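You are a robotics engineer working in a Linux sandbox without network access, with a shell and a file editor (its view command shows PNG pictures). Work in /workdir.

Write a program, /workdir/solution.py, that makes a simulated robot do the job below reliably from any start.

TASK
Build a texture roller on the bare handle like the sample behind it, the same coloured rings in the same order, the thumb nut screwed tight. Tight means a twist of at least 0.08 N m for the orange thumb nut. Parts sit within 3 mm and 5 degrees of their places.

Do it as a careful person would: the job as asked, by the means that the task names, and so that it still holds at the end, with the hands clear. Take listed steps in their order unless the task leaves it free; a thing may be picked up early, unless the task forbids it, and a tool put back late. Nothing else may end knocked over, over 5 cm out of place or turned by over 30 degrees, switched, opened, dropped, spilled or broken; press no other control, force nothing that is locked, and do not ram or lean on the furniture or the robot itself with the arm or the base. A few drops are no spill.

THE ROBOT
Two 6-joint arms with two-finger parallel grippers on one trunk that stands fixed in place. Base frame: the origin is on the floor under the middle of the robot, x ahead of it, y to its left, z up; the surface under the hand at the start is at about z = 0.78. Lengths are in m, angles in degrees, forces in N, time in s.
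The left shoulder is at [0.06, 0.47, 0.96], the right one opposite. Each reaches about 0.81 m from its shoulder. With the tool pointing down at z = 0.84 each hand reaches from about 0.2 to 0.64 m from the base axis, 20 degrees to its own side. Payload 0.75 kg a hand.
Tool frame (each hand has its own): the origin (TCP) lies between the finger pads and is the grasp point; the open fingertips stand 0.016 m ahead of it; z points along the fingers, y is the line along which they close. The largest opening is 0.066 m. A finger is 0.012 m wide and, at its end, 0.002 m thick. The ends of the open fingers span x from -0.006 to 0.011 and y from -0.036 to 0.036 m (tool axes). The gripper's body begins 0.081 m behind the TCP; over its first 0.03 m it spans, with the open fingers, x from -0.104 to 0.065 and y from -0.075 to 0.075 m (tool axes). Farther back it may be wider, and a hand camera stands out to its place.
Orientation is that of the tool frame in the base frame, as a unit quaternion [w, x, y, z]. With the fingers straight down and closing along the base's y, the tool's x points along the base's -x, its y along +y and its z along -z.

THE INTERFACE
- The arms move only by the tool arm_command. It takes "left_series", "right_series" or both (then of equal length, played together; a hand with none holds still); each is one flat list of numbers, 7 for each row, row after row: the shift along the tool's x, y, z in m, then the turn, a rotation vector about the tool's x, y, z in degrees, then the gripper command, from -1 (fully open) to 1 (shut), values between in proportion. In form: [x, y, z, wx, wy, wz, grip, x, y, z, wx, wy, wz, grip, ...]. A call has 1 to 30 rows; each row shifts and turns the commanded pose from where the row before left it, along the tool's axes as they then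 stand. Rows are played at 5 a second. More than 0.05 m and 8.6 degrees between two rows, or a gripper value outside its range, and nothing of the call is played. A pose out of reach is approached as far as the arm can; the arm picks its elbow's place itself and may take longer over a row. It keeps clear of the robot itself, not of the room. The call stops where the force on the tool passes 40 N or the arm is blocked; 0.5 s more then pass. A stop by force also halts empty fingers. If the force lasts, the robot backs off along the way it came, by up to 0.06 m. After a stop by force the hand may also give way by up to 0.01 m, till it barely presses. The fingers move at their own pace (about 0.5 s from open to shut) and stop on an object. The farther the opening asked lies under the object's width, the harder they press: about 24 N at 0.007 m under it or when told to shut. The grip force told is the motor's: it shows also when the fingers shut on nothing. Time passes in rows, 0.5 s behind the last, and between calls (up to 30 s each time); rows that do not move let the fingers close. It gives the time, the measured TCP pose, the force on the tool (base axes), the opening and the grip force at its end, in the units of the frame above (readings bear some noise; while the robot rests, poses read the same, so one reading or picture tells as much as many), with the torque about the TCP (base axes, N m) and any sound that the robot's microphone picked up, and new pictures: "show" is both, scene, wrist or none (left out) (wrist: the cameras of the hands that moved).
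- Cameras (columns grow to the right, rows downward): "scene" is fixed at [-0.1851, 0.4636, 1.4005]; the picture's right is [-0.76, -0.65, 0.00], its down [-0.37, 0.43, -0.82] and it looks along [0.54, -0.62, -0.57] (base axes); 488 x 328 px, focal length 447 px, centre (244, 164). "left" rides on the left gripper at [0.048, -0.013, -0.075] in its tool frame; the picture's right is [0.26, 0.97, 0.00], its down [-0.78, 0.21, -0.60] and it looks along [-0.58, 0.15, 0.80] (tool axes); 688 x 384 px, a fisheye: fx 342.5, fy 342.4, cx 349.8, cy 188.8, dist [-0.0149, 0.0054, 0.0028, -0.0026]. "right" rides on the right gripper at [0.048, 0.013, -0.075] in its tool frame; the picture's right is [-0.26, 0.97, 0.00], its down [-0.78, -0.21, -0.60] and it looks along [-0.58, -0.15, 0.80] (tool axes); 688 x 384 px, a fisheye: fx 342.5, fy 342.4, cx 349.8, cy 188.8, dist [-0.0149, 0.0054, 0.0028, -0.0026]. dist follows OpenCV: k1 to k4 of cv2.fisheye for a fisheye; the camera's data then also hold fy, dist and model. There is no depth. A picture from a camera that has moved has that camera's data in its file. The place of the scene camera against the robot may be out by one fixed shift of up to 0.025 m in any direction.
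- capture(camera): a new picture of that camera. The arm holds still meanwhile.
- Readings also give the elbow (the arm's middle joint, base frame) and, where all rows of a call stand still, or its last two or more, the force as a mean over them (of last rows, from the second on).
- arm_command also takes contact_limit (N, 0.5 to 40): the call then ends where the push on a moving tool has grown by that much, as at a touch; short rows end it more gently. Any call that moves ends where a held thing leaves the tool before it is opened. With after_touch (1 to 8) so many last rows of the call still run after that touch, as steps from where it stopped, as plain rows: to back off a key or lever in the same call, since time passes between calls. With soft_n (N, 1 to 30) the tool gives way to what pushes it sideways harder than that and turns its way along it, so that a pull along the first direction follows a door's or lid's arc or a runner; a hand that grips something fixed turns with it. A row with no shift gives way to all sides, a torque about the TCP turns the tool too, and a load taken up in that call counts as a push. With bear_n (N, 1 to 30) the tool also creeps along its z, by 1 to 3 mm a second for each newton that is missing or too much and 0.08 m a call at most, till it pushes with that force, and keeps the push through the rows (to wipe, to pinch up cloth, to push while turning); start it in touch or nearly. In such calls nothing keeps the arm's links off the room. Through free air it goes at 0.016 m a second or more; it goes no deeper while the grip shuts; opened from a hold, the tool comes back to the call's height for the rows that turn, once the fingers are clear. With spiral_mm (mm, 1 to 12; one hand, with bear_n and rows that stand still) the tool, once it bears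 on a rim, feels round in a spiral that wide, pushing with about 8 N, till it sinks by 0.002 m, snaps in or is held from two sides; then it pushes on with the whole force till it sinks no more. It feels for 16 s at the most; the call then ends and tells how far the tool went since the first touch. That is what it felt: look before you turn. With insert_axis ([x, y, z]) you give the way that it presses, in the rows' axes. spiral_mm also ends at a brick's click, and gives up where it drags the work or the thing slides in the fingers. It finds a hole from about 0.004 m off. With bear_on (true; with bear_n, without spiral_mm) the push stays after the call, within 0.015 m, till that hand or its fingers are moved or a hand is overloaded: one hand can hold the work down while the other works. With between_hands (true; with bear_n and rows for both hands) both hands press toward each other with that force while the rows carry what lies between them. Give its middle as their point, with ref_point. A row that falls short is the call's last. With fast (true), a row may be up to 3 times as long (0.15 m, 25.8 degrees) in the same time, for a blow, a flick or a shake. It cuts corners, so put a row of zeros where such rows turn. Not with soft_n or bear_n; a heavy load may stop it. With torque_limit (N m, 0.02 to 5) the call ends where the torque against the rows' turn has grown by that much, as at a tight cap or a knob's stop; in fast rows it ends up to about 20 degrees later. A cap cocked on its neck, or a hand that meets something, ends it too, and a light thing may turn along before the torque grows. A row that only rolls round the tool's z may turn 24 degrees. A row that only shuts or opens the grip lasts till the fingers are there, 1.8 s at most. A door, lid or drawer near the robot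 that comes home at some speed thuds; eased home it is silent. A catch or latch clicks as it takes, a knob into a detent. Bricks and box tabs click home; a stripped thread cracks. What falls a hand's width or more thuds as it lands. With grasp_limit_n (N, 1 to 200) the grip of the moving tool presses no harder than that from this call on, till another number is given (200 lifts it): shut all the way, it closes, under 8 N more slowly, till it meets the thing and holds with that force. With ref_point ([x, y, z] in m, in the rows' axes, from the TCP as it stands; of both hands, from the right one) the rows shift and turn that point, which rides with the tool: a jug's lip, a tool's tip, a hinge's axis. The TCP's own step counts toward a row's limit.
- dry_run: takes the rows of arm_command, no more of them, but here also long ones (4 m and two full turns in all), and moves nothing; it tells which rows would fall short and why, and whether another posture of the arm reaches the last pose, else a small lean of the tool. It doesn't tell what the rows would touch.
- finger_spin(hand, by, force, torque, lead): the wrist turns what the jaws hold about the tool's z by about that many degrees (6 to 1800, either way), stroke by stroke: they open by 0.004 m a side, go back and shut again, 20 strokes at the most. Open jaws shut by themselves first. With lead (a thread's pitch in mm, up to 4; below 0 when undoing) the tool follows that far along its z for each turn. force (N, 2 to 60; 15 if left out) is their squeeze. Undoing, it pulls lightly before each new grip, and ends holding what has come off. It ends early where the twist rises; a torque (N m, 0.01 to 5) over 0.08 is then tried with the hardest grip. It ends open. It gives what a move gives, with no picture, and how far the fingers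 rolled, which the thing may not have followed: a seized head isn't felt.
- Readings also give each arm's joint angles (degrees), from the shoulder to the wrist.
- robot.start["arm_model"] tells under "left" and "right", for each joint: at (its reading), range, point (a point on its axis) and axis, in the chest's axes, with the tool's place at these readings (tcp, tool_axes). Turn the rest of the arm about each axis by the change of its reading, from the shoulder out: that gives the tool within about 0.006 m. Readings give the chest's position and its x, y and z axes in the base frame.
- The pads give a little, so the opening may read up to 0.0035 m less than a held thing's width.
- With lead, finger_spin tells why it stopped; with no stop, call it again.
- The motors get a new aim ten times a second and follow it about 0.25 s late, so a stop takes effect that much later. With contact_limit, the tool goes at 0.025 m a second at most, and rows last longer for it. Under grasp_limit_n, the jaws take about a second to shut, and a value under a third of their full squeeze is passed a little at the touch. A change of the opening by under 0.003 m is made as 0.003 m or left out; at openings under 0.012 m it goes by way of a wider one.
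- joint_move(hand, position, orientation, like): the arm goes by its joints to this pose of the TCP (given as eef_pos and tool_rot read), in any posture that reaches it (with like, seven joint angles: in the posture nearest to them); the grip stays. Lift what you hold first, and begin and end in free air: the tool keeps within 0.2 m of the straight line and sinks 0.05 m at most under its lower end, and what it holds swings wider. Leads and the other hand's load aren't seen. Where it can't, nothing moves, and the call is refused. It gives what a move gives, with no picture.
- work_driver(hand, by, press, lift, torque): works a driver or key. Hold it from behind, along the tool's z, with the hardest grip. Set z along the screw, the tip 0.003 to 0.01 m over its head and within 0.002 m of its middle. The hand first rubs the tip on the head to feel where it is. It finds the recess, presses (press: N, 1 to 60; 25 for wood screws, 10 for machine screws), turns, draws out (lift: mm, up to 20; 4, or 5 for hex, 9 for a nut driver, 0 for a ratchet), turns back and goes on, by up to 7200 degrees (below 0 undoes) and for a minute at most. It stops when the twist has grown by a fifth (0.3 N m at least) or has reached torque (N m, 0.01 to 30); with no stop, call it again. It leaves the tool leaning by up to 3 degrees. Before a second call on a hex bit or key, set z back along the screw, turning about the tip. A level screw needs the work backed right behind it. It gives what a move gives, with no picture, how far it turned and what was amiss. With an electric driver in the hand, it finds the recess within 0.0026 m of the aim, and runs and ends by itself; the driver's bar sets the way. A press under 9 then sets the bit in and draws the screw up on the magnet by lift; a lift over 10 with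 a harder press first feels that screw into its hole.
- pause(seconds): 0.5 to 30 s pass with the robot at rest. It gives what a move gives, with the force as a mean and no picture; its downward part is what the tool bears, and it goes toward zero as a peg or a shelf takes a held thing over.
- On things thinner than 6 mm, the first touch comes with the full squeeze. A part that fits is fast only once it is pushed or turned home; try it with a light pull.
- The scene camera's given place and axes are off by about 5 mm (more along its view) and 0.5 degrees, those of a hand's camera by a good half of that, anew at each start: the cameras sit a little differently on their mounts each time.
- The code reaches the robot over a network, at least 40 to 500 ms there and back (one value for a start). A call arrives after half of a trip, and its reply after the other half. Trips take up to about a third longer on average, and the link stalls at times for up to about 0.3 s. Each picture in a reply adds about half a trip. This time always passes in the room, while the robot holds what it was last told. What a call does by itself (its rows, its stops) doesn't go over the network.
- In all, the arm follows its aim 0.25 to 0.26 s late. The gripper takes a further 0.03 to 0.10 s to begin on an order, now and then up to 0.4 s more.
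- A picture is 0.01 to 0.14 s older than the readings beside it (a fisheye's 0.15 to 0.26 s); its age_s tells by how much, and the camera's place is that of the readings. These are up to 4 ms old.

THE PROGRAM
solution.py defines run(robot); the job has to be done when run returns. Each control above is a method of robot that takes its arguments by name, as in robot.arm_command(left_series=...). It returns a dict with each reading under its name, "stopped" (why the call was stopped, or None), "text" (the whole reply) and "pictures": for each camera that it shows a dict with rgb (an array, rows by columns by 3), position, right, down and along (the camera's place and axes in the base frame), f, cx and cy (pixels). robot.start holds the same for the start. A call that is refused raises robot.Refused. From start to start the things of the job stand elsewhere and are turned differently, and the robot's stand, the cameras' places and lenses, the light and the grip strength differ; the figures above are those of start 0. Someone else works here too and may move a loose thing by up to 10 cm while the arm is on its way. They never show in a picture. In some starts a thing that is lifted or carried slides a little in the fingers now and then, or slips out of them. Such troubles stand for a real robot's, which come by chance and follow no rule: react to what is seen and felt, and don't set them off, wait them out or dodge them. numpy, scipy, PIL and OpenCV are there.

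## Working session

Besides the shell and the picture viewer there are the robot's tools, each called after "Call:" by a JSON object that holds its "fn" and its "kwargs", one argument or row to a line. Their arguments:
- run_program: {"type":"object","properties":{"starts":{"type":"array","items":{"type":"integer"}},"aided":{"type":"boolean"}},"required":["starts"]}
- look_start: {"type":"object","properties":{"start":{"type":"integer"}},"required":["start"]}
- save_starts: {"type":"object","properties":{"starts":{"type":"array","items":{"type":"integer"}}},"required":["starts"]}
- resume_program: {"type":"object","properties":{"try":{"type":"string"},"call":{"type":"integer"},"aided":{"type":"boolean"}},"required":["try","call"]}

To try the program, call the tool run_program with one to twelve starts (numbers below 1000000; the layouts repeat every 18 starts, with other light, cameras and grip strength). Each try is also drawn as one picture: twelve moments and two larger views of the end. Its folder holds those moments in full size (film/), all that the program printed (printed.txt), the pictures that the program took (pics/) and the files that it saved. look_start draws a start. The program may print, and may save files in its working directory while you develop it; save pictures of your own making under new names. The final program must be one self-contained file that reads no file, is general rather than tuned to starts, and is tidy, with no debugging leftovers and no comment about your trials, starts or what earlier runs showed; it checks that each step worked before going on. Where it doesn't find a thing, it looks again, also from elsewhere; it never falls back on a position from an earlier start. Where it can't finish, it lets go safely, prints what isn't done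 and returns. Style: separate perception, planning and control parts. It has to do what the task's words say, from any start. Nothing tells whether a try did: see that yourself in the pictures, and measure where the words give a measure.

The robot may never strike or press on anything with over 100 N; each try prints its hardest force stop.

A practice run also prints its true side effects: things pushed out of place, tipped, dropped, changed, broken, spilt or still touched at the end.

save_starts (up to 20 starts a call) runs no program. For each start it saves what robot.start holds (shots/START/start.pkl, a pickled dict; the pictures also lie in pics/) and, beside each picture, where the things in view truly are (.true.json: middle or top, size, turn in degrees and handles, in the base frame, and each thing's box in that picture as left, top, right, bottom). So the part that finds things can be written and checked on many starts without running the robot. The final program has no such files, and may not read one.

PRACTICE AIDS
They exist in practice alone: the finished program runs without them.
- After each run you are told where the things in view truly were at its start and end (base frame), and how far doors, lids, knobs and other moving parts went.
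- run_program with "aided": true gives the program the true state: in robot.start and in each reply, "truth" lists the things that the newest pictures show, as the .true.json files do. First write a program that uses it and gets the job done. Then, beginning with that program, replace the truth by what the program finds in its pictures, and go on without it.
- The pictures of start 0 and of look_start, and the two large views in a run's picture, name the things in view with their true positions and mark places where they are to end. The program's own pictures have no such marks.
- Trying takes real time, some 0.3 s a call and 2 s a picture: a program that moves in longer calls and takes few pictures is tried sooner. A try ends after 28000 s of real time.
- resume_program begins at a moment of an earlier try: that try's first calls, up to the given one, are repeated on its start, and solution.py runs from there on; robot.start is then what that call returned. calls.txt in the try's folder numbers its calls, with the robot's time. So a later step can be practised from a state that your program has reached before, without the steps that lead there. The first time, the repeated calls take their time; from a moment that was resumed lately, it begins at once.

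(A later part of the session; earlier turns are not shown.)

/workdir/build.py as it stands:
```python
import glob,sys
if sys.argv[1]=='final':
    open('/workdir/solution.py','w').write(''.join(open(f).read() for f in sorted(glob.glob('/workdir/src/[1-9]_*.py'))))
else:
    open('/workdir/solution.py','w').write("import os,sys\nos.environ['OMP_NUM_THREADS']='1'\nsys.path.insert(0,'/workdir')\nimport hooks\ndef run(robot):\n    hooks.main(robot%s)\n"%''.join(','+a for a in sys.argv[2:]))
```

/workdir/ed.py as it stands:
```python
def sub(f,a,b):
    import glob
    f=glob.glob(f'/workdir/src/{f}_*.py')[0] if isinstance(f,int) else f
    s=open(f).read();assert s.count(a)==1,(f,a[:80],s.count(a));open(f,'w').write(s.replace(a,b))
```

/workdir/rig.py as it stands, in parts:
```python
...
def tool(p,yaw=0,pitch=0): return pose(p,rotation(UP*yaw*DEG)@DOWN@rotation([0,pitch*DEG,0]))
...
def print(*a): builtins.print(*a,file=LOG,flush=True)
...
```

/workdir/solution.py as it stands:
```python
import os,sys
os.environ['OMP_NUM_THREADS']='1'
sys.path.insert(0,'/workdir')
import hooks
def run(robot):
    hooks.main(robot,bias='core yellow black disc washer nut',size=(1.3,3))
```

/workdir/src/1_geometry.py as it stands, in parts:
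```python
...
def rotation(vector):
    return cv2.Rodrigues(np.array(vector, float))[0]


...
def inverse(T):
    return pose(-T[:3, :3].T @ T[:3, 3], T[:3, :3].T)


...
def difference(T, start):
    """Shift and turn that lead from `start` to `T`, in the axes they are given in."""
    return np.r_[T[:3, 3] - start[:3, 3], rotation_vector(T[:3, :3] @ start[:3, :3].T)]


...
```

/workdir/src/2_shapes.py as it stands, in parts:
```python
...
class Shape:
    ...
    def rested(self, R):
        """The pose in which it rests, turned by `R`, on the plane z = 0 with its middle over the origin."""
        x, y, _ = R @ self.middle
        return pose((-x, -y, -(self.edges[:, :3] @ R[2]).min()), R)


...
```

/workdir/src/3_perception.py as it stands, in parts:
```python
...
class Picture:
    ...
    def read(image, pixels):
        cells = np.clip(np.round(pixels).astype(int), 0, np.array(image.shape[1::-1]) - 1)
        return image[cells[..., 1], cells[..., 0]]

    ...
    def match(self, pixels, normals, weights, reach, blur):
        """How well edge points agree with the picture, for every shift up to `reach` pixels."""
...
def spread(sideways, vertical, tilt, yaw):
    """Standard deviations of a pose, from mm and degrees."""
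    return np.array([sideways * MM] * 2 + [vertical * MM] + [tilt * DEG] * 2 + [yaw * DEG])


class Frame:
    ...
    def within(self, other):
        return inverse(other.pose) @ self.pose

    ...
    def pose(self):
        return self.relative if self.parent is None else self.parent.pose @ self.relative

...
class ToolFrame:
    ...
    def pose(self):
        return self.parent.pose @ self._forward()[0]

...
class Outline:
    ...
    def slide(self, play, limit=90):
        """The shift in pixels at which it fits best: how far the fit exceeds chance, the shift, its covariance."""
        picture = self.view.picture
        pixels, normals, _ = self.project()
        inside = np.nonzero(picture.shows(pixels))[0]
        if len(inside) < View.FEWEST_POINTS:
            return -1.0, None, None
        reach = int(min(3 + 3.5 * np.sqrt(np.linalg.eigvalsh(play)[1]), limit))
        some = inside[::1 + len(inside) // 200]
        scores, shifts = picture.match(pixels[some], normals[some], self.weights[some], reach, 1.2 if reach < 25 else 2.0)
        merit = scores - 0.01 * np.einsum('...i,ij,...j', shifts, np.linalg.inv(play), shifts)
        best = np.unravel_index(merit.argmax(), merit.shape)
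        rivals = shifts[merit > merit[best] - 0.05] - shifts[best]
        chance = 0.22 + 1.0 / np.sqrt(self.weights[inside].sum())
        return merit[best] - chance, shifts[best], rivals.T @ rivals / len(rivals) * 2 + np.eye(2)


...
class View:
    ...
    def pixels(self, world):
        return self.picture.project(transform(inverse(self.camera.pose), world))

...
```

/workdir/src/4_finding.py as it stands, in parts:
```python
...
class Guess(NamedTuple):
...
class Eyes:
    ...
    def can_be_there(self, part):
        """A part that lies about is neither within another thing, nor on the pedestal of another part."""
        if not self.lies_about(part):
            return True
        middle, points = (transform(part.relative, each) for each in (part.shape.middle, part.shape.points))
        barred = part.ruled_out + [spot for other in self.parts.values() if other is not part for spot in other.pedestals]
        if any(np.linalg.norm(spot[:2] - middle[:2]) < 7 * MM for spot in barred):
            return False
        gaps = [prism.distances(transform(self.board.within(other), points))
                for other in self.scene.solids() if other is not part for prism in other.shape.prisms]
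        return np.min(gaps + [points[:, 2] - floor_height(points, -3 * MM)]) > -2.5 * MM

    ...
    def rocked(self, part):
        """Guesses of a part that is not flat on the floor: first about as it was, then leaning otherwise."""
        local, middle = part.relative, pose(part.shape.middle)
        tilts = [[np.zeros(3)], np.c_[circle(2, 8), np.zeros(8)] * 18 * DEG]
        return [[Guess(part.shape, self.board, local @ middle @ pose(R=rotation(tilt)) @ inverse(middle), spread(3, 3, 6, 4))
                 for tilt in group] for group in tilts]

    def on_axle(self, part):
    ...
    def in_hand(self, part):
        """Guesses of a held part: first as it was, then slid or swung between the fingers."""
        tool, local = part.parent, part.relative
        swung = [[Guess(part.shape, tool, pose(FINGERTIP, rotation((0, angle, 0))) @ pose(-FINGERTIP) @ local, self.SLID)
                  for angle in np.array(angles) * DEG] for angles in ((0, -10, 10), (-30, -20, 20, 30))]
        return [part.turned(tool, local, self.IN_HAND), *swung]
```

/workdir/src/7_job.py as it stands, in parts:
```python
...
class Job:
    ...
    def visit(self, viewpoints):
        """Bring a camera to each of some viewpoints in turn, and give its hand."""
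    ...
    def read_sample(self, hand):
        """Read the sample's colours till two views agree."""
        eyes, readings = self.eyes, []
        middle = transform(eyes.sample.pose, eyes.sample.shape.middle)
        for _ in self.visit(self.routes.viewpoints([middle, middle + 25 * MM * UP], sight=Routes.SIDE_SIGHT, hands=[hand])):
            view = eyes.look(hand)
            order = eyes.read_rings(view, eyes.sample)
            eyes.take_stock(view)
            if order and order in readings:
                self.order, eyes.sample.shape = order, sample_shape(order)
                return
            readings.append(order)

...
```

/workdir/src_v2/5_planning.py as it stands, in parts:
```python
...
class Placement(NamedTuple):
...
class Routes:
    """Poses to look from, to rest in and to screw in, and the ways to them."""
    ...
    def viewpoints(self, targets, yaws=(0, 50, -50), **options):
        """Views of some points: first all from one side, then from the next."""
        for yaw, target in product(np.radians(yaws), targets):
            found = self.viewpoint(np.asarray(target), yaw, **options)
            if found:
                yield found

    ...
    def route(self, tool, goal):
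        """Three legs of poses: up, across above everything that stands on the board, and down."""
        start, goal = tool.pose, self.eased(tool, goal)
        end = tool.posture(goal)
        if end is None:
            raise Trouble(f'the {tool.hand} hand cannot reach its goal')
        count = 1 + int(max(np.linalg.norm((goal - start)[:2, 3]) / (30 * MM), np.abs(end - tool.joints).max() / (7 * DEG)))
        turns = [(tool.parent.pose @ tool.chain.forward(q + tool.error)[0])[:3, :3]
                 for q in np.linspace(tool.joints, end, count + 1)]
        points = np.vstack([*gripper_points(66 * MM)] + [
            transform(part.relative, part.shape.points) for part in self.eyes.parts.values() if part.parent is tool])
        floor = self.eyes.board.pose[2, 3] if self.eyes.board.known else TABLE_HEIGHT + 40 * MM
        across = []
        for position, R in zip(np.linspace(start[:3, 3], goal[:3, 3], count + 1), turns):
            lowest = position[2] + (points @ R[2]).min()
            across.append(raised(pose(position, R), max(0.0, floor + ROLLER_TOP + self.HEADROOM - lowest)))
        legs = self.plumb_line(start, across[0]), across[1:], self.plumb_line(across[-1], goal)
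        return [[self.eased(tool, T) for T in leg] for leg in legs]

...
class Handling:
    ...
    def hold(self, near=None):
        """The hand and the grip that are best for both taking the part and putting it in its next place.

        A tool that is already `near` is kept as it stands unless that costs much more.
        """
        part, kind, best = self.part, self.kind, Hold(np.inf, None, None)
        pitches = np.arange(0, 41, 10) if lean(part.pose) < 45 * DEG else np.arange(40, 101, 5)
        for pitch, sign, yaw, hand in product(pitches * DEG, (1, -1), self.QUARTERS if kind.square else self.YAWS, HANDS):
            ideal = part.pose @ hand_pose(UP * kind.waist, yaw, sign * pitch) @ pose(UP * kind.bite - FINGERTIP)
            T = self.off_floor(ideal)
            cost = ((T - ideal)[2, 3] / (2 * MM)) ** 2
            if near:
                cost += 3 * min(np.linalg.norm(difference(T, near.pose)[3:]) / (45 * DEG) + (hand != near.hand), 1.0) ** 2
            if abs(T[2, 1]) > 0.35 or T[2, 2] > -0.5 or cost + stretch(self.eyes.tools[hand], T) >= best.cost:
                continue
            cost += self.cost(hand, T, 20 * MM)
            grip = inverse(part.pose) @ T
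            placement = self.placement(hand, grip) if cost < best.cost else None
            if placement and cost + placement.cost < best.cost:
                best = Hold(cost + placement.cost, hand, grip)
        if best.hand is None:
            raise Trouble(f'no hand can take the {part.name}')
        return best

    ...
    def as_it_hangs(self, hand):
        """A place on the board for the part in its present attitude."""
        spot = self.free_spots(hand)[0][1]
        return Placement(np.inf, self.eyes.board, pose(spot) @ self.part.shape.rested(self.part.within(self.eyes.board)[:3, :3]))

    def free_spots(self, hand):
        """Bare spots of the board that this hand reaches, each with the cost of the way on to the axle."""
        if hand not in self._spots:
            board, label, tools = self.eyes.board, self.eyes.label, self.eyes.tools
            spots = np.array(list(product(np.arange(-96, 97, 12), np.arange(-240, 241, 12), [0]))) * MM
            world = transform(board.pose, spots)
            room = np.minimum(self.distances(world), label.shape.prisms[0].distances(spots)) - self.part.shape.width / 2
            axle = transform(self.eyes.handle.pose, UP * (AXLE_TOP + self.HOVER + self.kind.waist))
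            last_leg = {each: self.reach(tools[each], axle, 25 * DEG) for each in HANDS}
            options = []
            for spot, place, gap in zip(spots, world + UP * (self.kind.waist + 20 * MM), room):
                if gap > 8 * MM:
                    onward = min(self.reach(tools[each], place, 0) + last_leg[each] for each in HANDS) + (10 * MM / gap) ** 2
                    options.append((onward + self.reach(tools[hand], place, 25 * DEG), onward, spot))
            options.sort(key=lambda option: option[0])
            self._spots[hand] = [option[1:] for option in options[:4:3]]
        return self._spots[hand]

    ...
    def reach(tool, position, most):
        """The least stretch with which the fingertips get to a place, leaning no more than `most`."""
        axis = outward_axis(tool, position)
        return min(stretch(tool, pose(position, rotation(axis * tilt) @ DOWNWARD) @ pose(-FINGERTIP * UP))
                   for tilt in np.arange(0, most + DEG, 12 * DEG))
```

Call:
{"fn": "run_program", "kwargs": {
  "starts": [88,89,90,91,92,93],
  "aided": true
}}

```text
start 88: the program ran to its end; ended at 836 s after 492 calls; force stops 0; side effects: none; picture: runs/028_start88/film.png
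truly, at the start (base frame, m): square core middle [0.253, -0.143, 0.822], turned 116.0 degrees; blue texture ring middle [0.368, 0.303, 0.795], turned -90.0 degrees; yellow texture ring middle [0.446, 0.223, 0.795], turned -90.0 degrees; red texture ring middle [0.29, 0.303, 0.795], turned -90.0 degrees; green texture ring middle [0.29, 0.223, 0.795], turned -90.0 degrees; black texture ring middle [0.446, 0.303, 0.795], turned -90.0 degrees; white end disc middle [0.418, -0.157, 0.799], turned -90.0 degrees; steel washer middle [0.323, -0.093, 0.798], turned -90.0 degrees; orange thumb nut middle [0.394, -0.221, 0.787], turned -51.0 degrees; sample roller middle [0.446, 0.051, 0.842], turned -90.0 degrees; bare roller handle middle [0.318, 0.047, 0.84], turned -90.0 degrees; roller board middle [0.368, 0.075, 0.79], turned -90.0 degrees; purple texture ring middle [0.368, 0.223, 0.795], turned -90.0 degrees; black marker middle [0.553, -0.198, 0.788], turned -137.0 degrees; ochre paint tube cap middle [0.613, -0.14, 0.799], turned 118.0 degrees; black ink pad lid middle [0.593, -0.024, 0.794], turned -138.0 degrees
truly, at the end (base frame, m): blue texture ring middle [0.318, 0.116, 0.818], turned -154.0 degrees; yellow texture ring middle [0.318, 0.116, 0.83], turned -154.0 degrees; red texture ring middle [0.318, 0.116, 0.842], turned -154.0 degrees; green texture ring middle [0.318, 0.116, 0.854], turned -154.0 degrees; black texture ring middle [0.318, 0.116, 0.866], turned -154.0 degrees; white end disc middle [0.318, 0.116, 0.875], turned 112.0 degrees; orange thumb nut middle [0.317, 0.116, 0.888], turned 128.0 degrees; purple texture ring middle [0.368, 0.223, 0.795], turned -90.0 degrees; sample roller middle [0.445, 0.051, 0.842], turned -90.0 degrees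; black marker middle [0.553, -0.198, 0.788], turned -137.0 degrees; roller board middle [0.367, 0.075, 0.79], turned -90.0 degrees; bare roller handle middle [0.317, 0.048, 0.84], turned -90.0 degrees; sponge middle [0.64, 0.285, 0.796]
312 Trying again, as the washer has not gone over the axle.
492 end cpu 104

start 89: the program ran to its end; ended at 810 s after 546 calls; force stops 0; side effects: none; picture: runs/028_start89/film.png
truly, at the start (base frame, m): square core middle [0.487, -0.005, 0.822], turned -91.0 degrees; blue texture ring middle [0.468, 0.203, 0.795], turned -90.0 degrees; yellow texture ring middle [0.546, 0.123, 0.795], turned -90.0 degrees; red texture ring middle [0.39, 0.203, 0.795], turned -90.0 degrees; green texture ring middle [0.39, 0.123, 0.795], turned -90.0 degrees; black texture ring middle [0.546, 0.203, 0.795], turned -90.0 degrees; white end disc middle [0.518, -0.257, 0.799], turned -90.0 degrees; steel washer middle [0.423, -0.193, 0.798], turned -90.0 degrees; orange thumb nut middle [0.496, -0.345, 0.787], turned -7.0 degrees; bare roller handle middle [0.418, -0.053, 0.84], turned -90.0 degrees; purple texture ring middle [0.468, 0.123, 0.795], turned -90.0 degrees; roller board middle [0.468, -0.025, 0.79], turned -90.0 degrees; sample roller middle [0.546, -0.049, 0.842], turned -90.0 degrees; black marker middle [0.653, -0.298, 0.788], turned -137.0 degrees; black ink pad lid middle [0.693, -0.124, 0.794], turned -138.0 degrees; black ink pad middle [0.693, -0.124, 0.787], turned -138.0 degrees
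truly, at the end (base frame, m): blue texture ring middle [0.416, 0.015, 0.818], turned -163.0 degrees; yellow texture ring middle [0.416, 0.015, 0.83], turned -73.0 degrees; red texture ring middle [0.416, 0.015, 0.842], turned -163.0 degrees; green texture ring middle [0.416, 0.015, 0.854], turned -163.0 degrees; black texture ring middle [0.416, 0.015, 0.866], turned -163.0 degrees; white end disc middle [0.417, 0.015, 0.875], turned -93.0 degrees; orange thumb nut middle [0.417, 0.015, 0.888], turned 66.0 degrees; purple texture ring middle [0.467, 0.122, 0.795], turned -90.0 degrees; bare roller handle middle [0.416, -0.053, 0.84], turned -91.0 degrees; black marker middle [0.653, -0.298, 0.788], turned -137.0 degrees
163 Trying again, as the left hand is held up.
369 Trying again, as the right hand is held up.
433 Trying again, as the right hand is held up.
546 end cpu 90

start 90: the program ran to its end; ended at 896 s after 558 calls; force stops 0; side effects: none; picture: runs/028_start90/film.png
truly, at the start (base frame, m): square core middle [0.266, -0.146, 0.822], turned -45.0 degrees; blue texture ring middle [0.368, 0.203, 0.795], turned -90.0 degrees; yellow texture ring middle [0.446, 0.123, 0.795], turned -90.0 degrees; red texture ring middle [0.29, 0.203, 0.795], turned -90.0 degrees; green texture ring middle [0.29, 0.123, 0.795], turned -90.0 degrees; black texture ring middle [0.446, 0.203, 0.795], turned -90.0 degrees; white end disc middle [0.418, -0.257, 0.799], turned -90.0 degrees; steel washer middle [0.323, -0.193, 0.798], turned -90.0 degrees; orange thumb nut middle [0.349, -0.396, 0.787], turned -26.0 degrees; black marker middle [0.553, -0.298, 0.788], turned -137.0 degrees; sample roller middle [0.446, -0.049, 0.842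], turned -90.0 degrees; bare roller handle middle [0.318, -0.053, 0.84], turned -90.0 degrees; purple texture ring middle [0.368, 0.123, 0.795], turned -90.0 degrees; roller board middle [0.368, -0.025, 0.79], turned -90.0 degrees; paint palette middle [0.675, -0.354, 0.788], turned -89.0 degrees; white paper scrap middle [0.604, -0.196, 0.78], its own corners [[0.57, -0.192, 0.78], [0.578, -0.256, 0.78], [0.633, -0.18, 0.78], [0.633, -0.153, 0.78]], 100% lying open
truly, at the end (base frame, m): square core middle [0.317, 0.015, 0.84], turned -28.0 degrees; blue texture ring middle [0.317, 0.016, 0.818], turned -117.0 degrees; yellow texture ring middle [0.317, 0.015, 0.83], turned -118.0 degrees; red texture ring middle [0.317, 0.015, 0.842], turned -28.0 degrees; green texture ring middle [0.317, 0.015, 0.854], turned -118.0 degrees; black texture ring middle [0.317, 0.016, 0.866], turned -119.0 degrees; white end disc middle [0.317, 0.015, 0.875], turned -60.0 degrees; orange thumb nut middle [0.318, 0.015, 0.888], turned 15.0 degrees; purple texture ring middle [0.368, 0.123, 0.795], turned -90.0 degrees; black marker middle [0.553, -0.298, 0.788], turned -137.0 degrees; bare roller handle middle [0.317, -0.052, 0.84], turned -91.0 degrees; ochre paint tube cap middle [0.613, -0.24, 0.799], turned 118.0 degrees; roller board middle [0.367, -0.025, 0.79], turned -90.0 degrees; white paper scrap middle [0.604, -0.196, 0.78], its own corners [[0.57, -0.192, 0.78], [0.578, -0.256, 0.78], [0.633, -0.18, 0.78], [0.633, -0.153, 0.78]], 100% lying open; sample roller middle [0.445, -0.049, 0.842], turned -90.0 degrees
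57 Trying again, as the blue is no longer where it was.
259 Trying again, as the left hand is held up.
406 Trying again, as the right hand is held up.
558 end cpu 92

start 91: the program ran to its end; ended at 974 s after 543 calls; force stops 0; side effects: none; picture: runs/028_start91/film.png
truly, at the start (base frame, m): square core middle [0.37, -0.285, 0.813], turned -157.0 degrees; blue texture ring middle [0.418, 0.303, 0.795], turned -90.0 degrees; yellow texture ring middle [0.496, 0.223, 0.795], turned -90.0 degrees; red texture ring middle [0.34, 0.303, 0.795], turned -90.0 degrees; green texture ring middle [0.34, 0.223, 0.795], turned -90.0 degrees; black texture ring middle [0.496, 0.303, 0.795], turned -90.0 degrees; white end disc middle [0.468, -0.157, 0.799], turned -90.0 degrees; steel washer middle [0.373, -0.093, 0.798], turned -90.0 degrees; orange thumb nut middle [0.378, -0.191, 0.796], turned 69.0 degrees; bare roller handle middle [0.368, 0.047, 0.84], turned -90.0 degrees; roller board middle [0.418, 0.075, 0.79], turned -90.0 degrees; sample roller middle [0.496, 0.051, 0.842], turned -90.0 degrees; purple texture ring middle [0.418, 0.223, 0.795], turned -90.0 degrees; black marker middle [0.603, -0.198, 0.788], turned -137.0 degrees
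truly, at the end (base frame, m): blue texture ring middle [0.367, 0.116, 0.818], turned -137.0 degrees; yellow texture ring middle [0.367, 0.116, 0.83], turned -137.0 degrees; red texture ring middle [0.367, 0.115, 0.842], turned -137.0 degrees; green texture ring middle [0.367, 0.115, 0.854], turned -137.0 degrees; black texture ring middle [0.367, 0.115, 0.866], turned -137.0 degrees; white end disc middle [0.367, 0.116, 0.875], turned -167.0 degrees; orange thumb nut middle [0.367, 0.116, 0.888], turned 158.0 degrees; purple texture ring middle [0.418, 0.223, 0.795], turned -90.0 degrees; bare roller handle middle [0.367, 0.048, 0.84], turned -90.0 degrees; sample roller middle [0.495, 0.051, 0.842], turned -90.0 degrees; roller board middle [0.417, 0.075, 0.79], turned -90.0 degrees; black marker middle [0.603, -0.198, 0.788], turned -137.0 degrees
67 Trying again, as the left hand is held up.
396 Trying again, as the left hand is held up.
543 end cpu 93

start 92: the program ran to its end; ended at 803 s after 508 calls; force stops 0; side effects: none; picture: runs/028_start92/film.png
truly, at the start (base frame, m): square core middle [0.315, -0.041, 0.822], turned 31.0 degrees; blue texture ring middle [0.418, 0.203, 0.795], turned -90.0 degrees; yellow texture ring middle [0.496, 0.123, 0.795], turned -90.0 degrees; red texture ring middle [0.34, 0.203, 0.795], turned -90.0 degrees; green texture ring middle [0.34, 0.123, 0.795], turned -90.0 degrees; black texture ring middle [0.496, 0.203, 0.795], turned -90.0 degrees; white end disc middle [0.468, -0.257, 0.799], turned -90.0 degrees; steel washer middle [0.373, -0.193, 0.798], turned -90.0 degrees; orange thumb nut middle [0.393, -0.274, 0.796], turned -80.0 degrees; purple texture ring middle [0.418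, 0.123, 0.795], turned -90.0 degrees; bare roller handle middle [0.368, -0.053, 0.84], turned -90.0 degrees; sample roller middle [0.496, -0.049, 0.842], turned -90.0 degrees; roller board middle [0.418, -0.025, 0.79], turned -90.0 degrees; sponge middle [0.69, 0.185, 0.796]; black marker middle [0.603, -0.298, 0.788], turned -137.0 degrees; black ink pad lid middle [0.643, -0.124, 0.794], turned -138.0 degrees
truly, at the end (base frame, m): blue texture ring middle [0.367, 0.014, 0.818], turned -66.0 degrees; yellow texture ring middle [0.367, 0.014, 0.83], turned -156.0 degrees; red texture ring middle [0.367, 0.014, 0.842], turned -66.0 degrees; green texture ring middle [0.367, 0.014, 0.854], turned -156.0 degrees; black texture ring middle [0.367, 0.014, 0.866], turned -66.0 degrees; white end disc middle [0.368, 0.014, 0.875], turned -76.0 degrees; orange thumb nut middle [0.368, 0.014, 0.888], turned -24.0 degrees; purple texture ring middle [0.418, 0.122, 0.795], turned -90.0 degrees; black marker middle [0.603, -0.298, 0.788], turned -137.0 degrees; bare roller handle middle [0.367, -0.053, 0.84], turned -91.0 degrees; roller board middle [0.417, -0.026, 0.79], turned -90.0 degrees
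68 Trying again, as the left hand is held up.
375 Trying again, as the nut has not gone over the axle.
508 end cpu 99

start 93: the program ran to its end; ended at 893 s after 468 calls; force stops 0; side effects: none; picture: runs/028_start93/film.png
truly, at the start (base frame, m): square core middle [0.26, -0.03, 0.822], turned 41.0 degrees; blue texture ring middle [0.368, 0.153, 0.795], turned -90.0 degrees; yellow texture ring middle [0.446, 0.073, 0.795], turned -90.0 degrees; red texture ring middle [0.29, 0.153, 0.795], turned -90.0 degrees; green texture ring middle [0.29, 0.073, 0.795], turned -90.0 degrees; black texture ring middle [0.446, 0.153, 0.795], turned -90.0 degrees; white end disc middle [0.418, -0.307, 0.799], turned -90.0 degrees; steel washer middle [0.323, -0.243, 0.798], turned -90.0 degrees; orange thumb nut middle [0.387, -0.379, 0.787], turned 165.0 degrees; purple texture ring middle [0.368, 0.073, 0.795], turned -90.0 degrees; sample roller middle [0.446, -0.099, 0.842], turned -90.0 degrees; bare roller handle middle [0.318, -0.103, 0.84], turned -90.0 degrees; roller board middle [0.368, -0.075, 0.79], turned -90.0 degrees; black marker middle [0.553, -0.348, 0.788], turned -137.0 degrees; ochre paint tube cap middle [0.613, -0.29, 0.799], turned 118.0 degrees; white paper scrap middle [0.604, -0.246, 0.78], its own corners [[0.57, -0.241, 0.78], [0.578, -0.306, 0.78], [0.633, -0.23, 0.78], [0.633, -0.203, 0.78]], 100% lying open
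truly, at the end (base frame, m): square core middle [0.317, -0.036, 0.84], turned 58.0 degrees; blue texture ring middle [0.317, -0.036, 0.818], turned -33.0 degrees; yellow texture ring middle [0.317, -0.036, 0.83], turned 57.0 degrees; red texture ring middle [0.317, -0.036, 0.842], turned 58.0 degrees; green texture ring middle [0.317, -0.036, 0.854], turned -32.0 degrees; black texture ring middle [0.317, -0.036, 0.866], turned -123.0 degrees; white end disc middle [0.317, -0.036, 0.875], turned -60.0 degrees; orange thumb nut middle [0.317, -0.036, 0.888], turned -148.0 degrees; black marker middle [0.553, -0.348, 0.788], turned -137.0 degrees; bare roller handle middle [0.317, -0.103, 0.84], turned -90.0 degrees; purple texture ring middle [0.367, 0.072, 0.795], turned -90.0 degrees; roller board middle [0.367, -0.076, 0.79], turned -90.0 degrees; ochre paint tube cap middle [0.613, -0.29, 0.799], turned 118.0 degrees; sample roller middle [0.445, -0.1, 0.842], turned -90.0 degrees; white paper scrap middle [0.604, -0.246, 0.78], its own corners [[0.57, -0.241, 0.78], [0.578, -0.306, 0.78], [0.633, -0.23, 0.78], [0.633, -0.203, 0.78]], 100% lying open; black ink pad lid middle [0.593, -0.174, 0.794], turned -138.0 degrees
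344 Trying again, as the nut has not gone over the axle.
468 end cpu 68
```

```bash
cd /workdir && python build.py final && python - <<'E'
import ast,re,collections
src=open('solution.py').read();tree=ast.parse(src)
names=collections.Counter(re.findall(r'[A-Za-z_]\w*',src))
defs=set()
for n in ast.walk(tree):
    if isinstance(n,(ast.FunctionDef,ast.ClassDef)): defs.add(n.name)
    if isinstance(n,ast.Name) and isinstance(n.ctx,ast.Store): defs.add(n.id)
    if isinstance(n,ast.Attribute) and isinstance(n.ctx,ast.Store): defs.add(n.attr)
    if isinstance(n,ast.alias): defs.add(n.asname or n.name)
    if isinstance(n,ast.arg): defs.add(n.arg)
print('once:',[d for d in defs if names[d]==1])
print('long lines:',[(i+1,len(l)) for i,l in enumerate(src.split('\n')) if len(l)>120])
print(re.findall(r'.*(?:truth|open\(|pickle|debug|start \d|trial).*',src))
E
grep -il "crack" runs/*/log.txt | head; python -m pyflakes solution.py 2>&1 | head -3
```

```text
once: ['__len__']
long lines: [(790, 122), (1211, 122), (1257, 125), (1273, 121), (1378, 124), (1458, 122), (1463, 122), (1502, 129), (1516, 125), (1766, 124)]
[]
python3.13: No module named pyflakes
```

```bash
cd /workdir && python - <<'E'
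from ed import sub
sub(3,"""        scores, shifts = picture.match(pixels[some], normals[some], self.weights[some], reach, 1.2 if reach < 25 else 2.0)
""","""        blur = 1.2 if reach < 25 else 2.0
        scores, shifts = picture.match(pixels[some], normals[some], self.weights[some], reach, blur)
""")
sub(4,"""        barred = part.ruled_out + [spot for other in self.parts.values() if other is not part for spot in other.pedestals]
        if any(np.linalg.norm(spot[:2] - middle[:2]) < 7 * MM for spot in barred):
""","""        pedestals = [spot for other in self.parts.values() if other is not part for spot in other.pedestals]
        if any(np.linalg.norm(spot[:2] - middle[:2]) < 7 * MM for spot in pedestals + part.ruled_out):
""")
sub(4,"""        return [[Guess(part.shape, self.board, local @ middle @ pose(R=rotation(tilt)) @ inverse(middle), spread(3, 3, 6, 4))
                 for tilt in group] for group in tilts]
""","""        turns = [[middle @ pose(R=rotation(tilt)) @ inverse(middle) for tilt in group] for group in tilts]
        return [[Guess(part.shape, self.board, local @ turn, spread(3, 3, 6, 4)) for turn in group] for group in turns]
""")
sub(4,"""        swung = [[Guess(part.shape, tool, pose(FINGERTIP, rotation((0, angle, 0))) @ pose(-FINGERTIP) @ local, self.SLID)
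""","""        from_tips = pose(-FINGERTIP) @ local
        swung = [[Guess(part.shape, tool, pose(FINGERTIP, rotation((0, angle, 0))) @ from_tips, self.SLID)
""")
sub(5,"""        count = 1 + int(max(np.linalg.norm((goal - start)[:2, 3]) / (30 * MM), np.abs(end - tool.joints).max() / (7 * DEG)))
""","""        distance, swing = np.linalg.norm((goal - start)[:2, 3]), np.abs(end - tool.joints).max()
        count = 1 + int(max(distance / (30 * MM), swing / (7 * DEG)))
""")
sub(5,"""        for pitch, sign, yaw, hand in product(pitches * DEG, (1, -1), self.QUARTERS if kind.square else self.YAWS, HANDS):
""","""        yaws = self.QUARTERS if kind.square else self.YAWS
        for pitch, sign, yaw, hand in product(pitches * DEG, (1, -1), yaws, HANDS):
""")
sub(5,"""                cost += 3 * min(np.linalg.norm(difference(T, near.pose)[3:]) / (45 * DEG) + (hand != near.hand), 1.0) ** 2
""","""                turn = np.linalg.norm(difference(T, near.pose)[3:])
                cost += 3 * min(turn / (45 * DEG) + (hand != near.hand), 1.0) ** 2
""")
sub(5,"""        spot = self.free_spots(hand)[0][1]
        return Placement(np.inf, self.eyes.board, pose(spot) @ self.part.shape.rested(self.part.within(self.eyes.board)[:3, :3]))
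""","""        board, spot = self.eyes.board, self.free_spots(hand)[0][1]
        return Placement(np.inf, board, pose(spot) @ self.part.shape.rested(self.part.within(board)[:3, :3]))
""")
sub(5,"""                    onward = min(self.reach(tools[each], place, 0) + last_leg[each] for each in HANDS) + (10 * MM / gap) ** 2
""","""                    onward = min(self.reach(tools[each], place, 0) + last_leg[each] for each in HANDS)
                    onward += (10 * MM / gap) ** 2
""")
sub(7,"""        for _ in self.visit(self.routes.viewpoints([middle, middle + 25 * MM * UP], sight=Routes.SIDE_SIGHT, hands=[hand])):
""","""        targets = [middle, middle + 25 * MM * UP]
        for _ in self.visit(self.routes.viewpoints(targets, sight=Routes.SIDE_SIGHT, hands=[hand])):
""")
E
python build.py final; awk 'length>120' solution.py | wc -l; python -c "import solution"; wc -l solution.py; cp solution.py final_v3.py
```

```text
0
2057 solution.py
```

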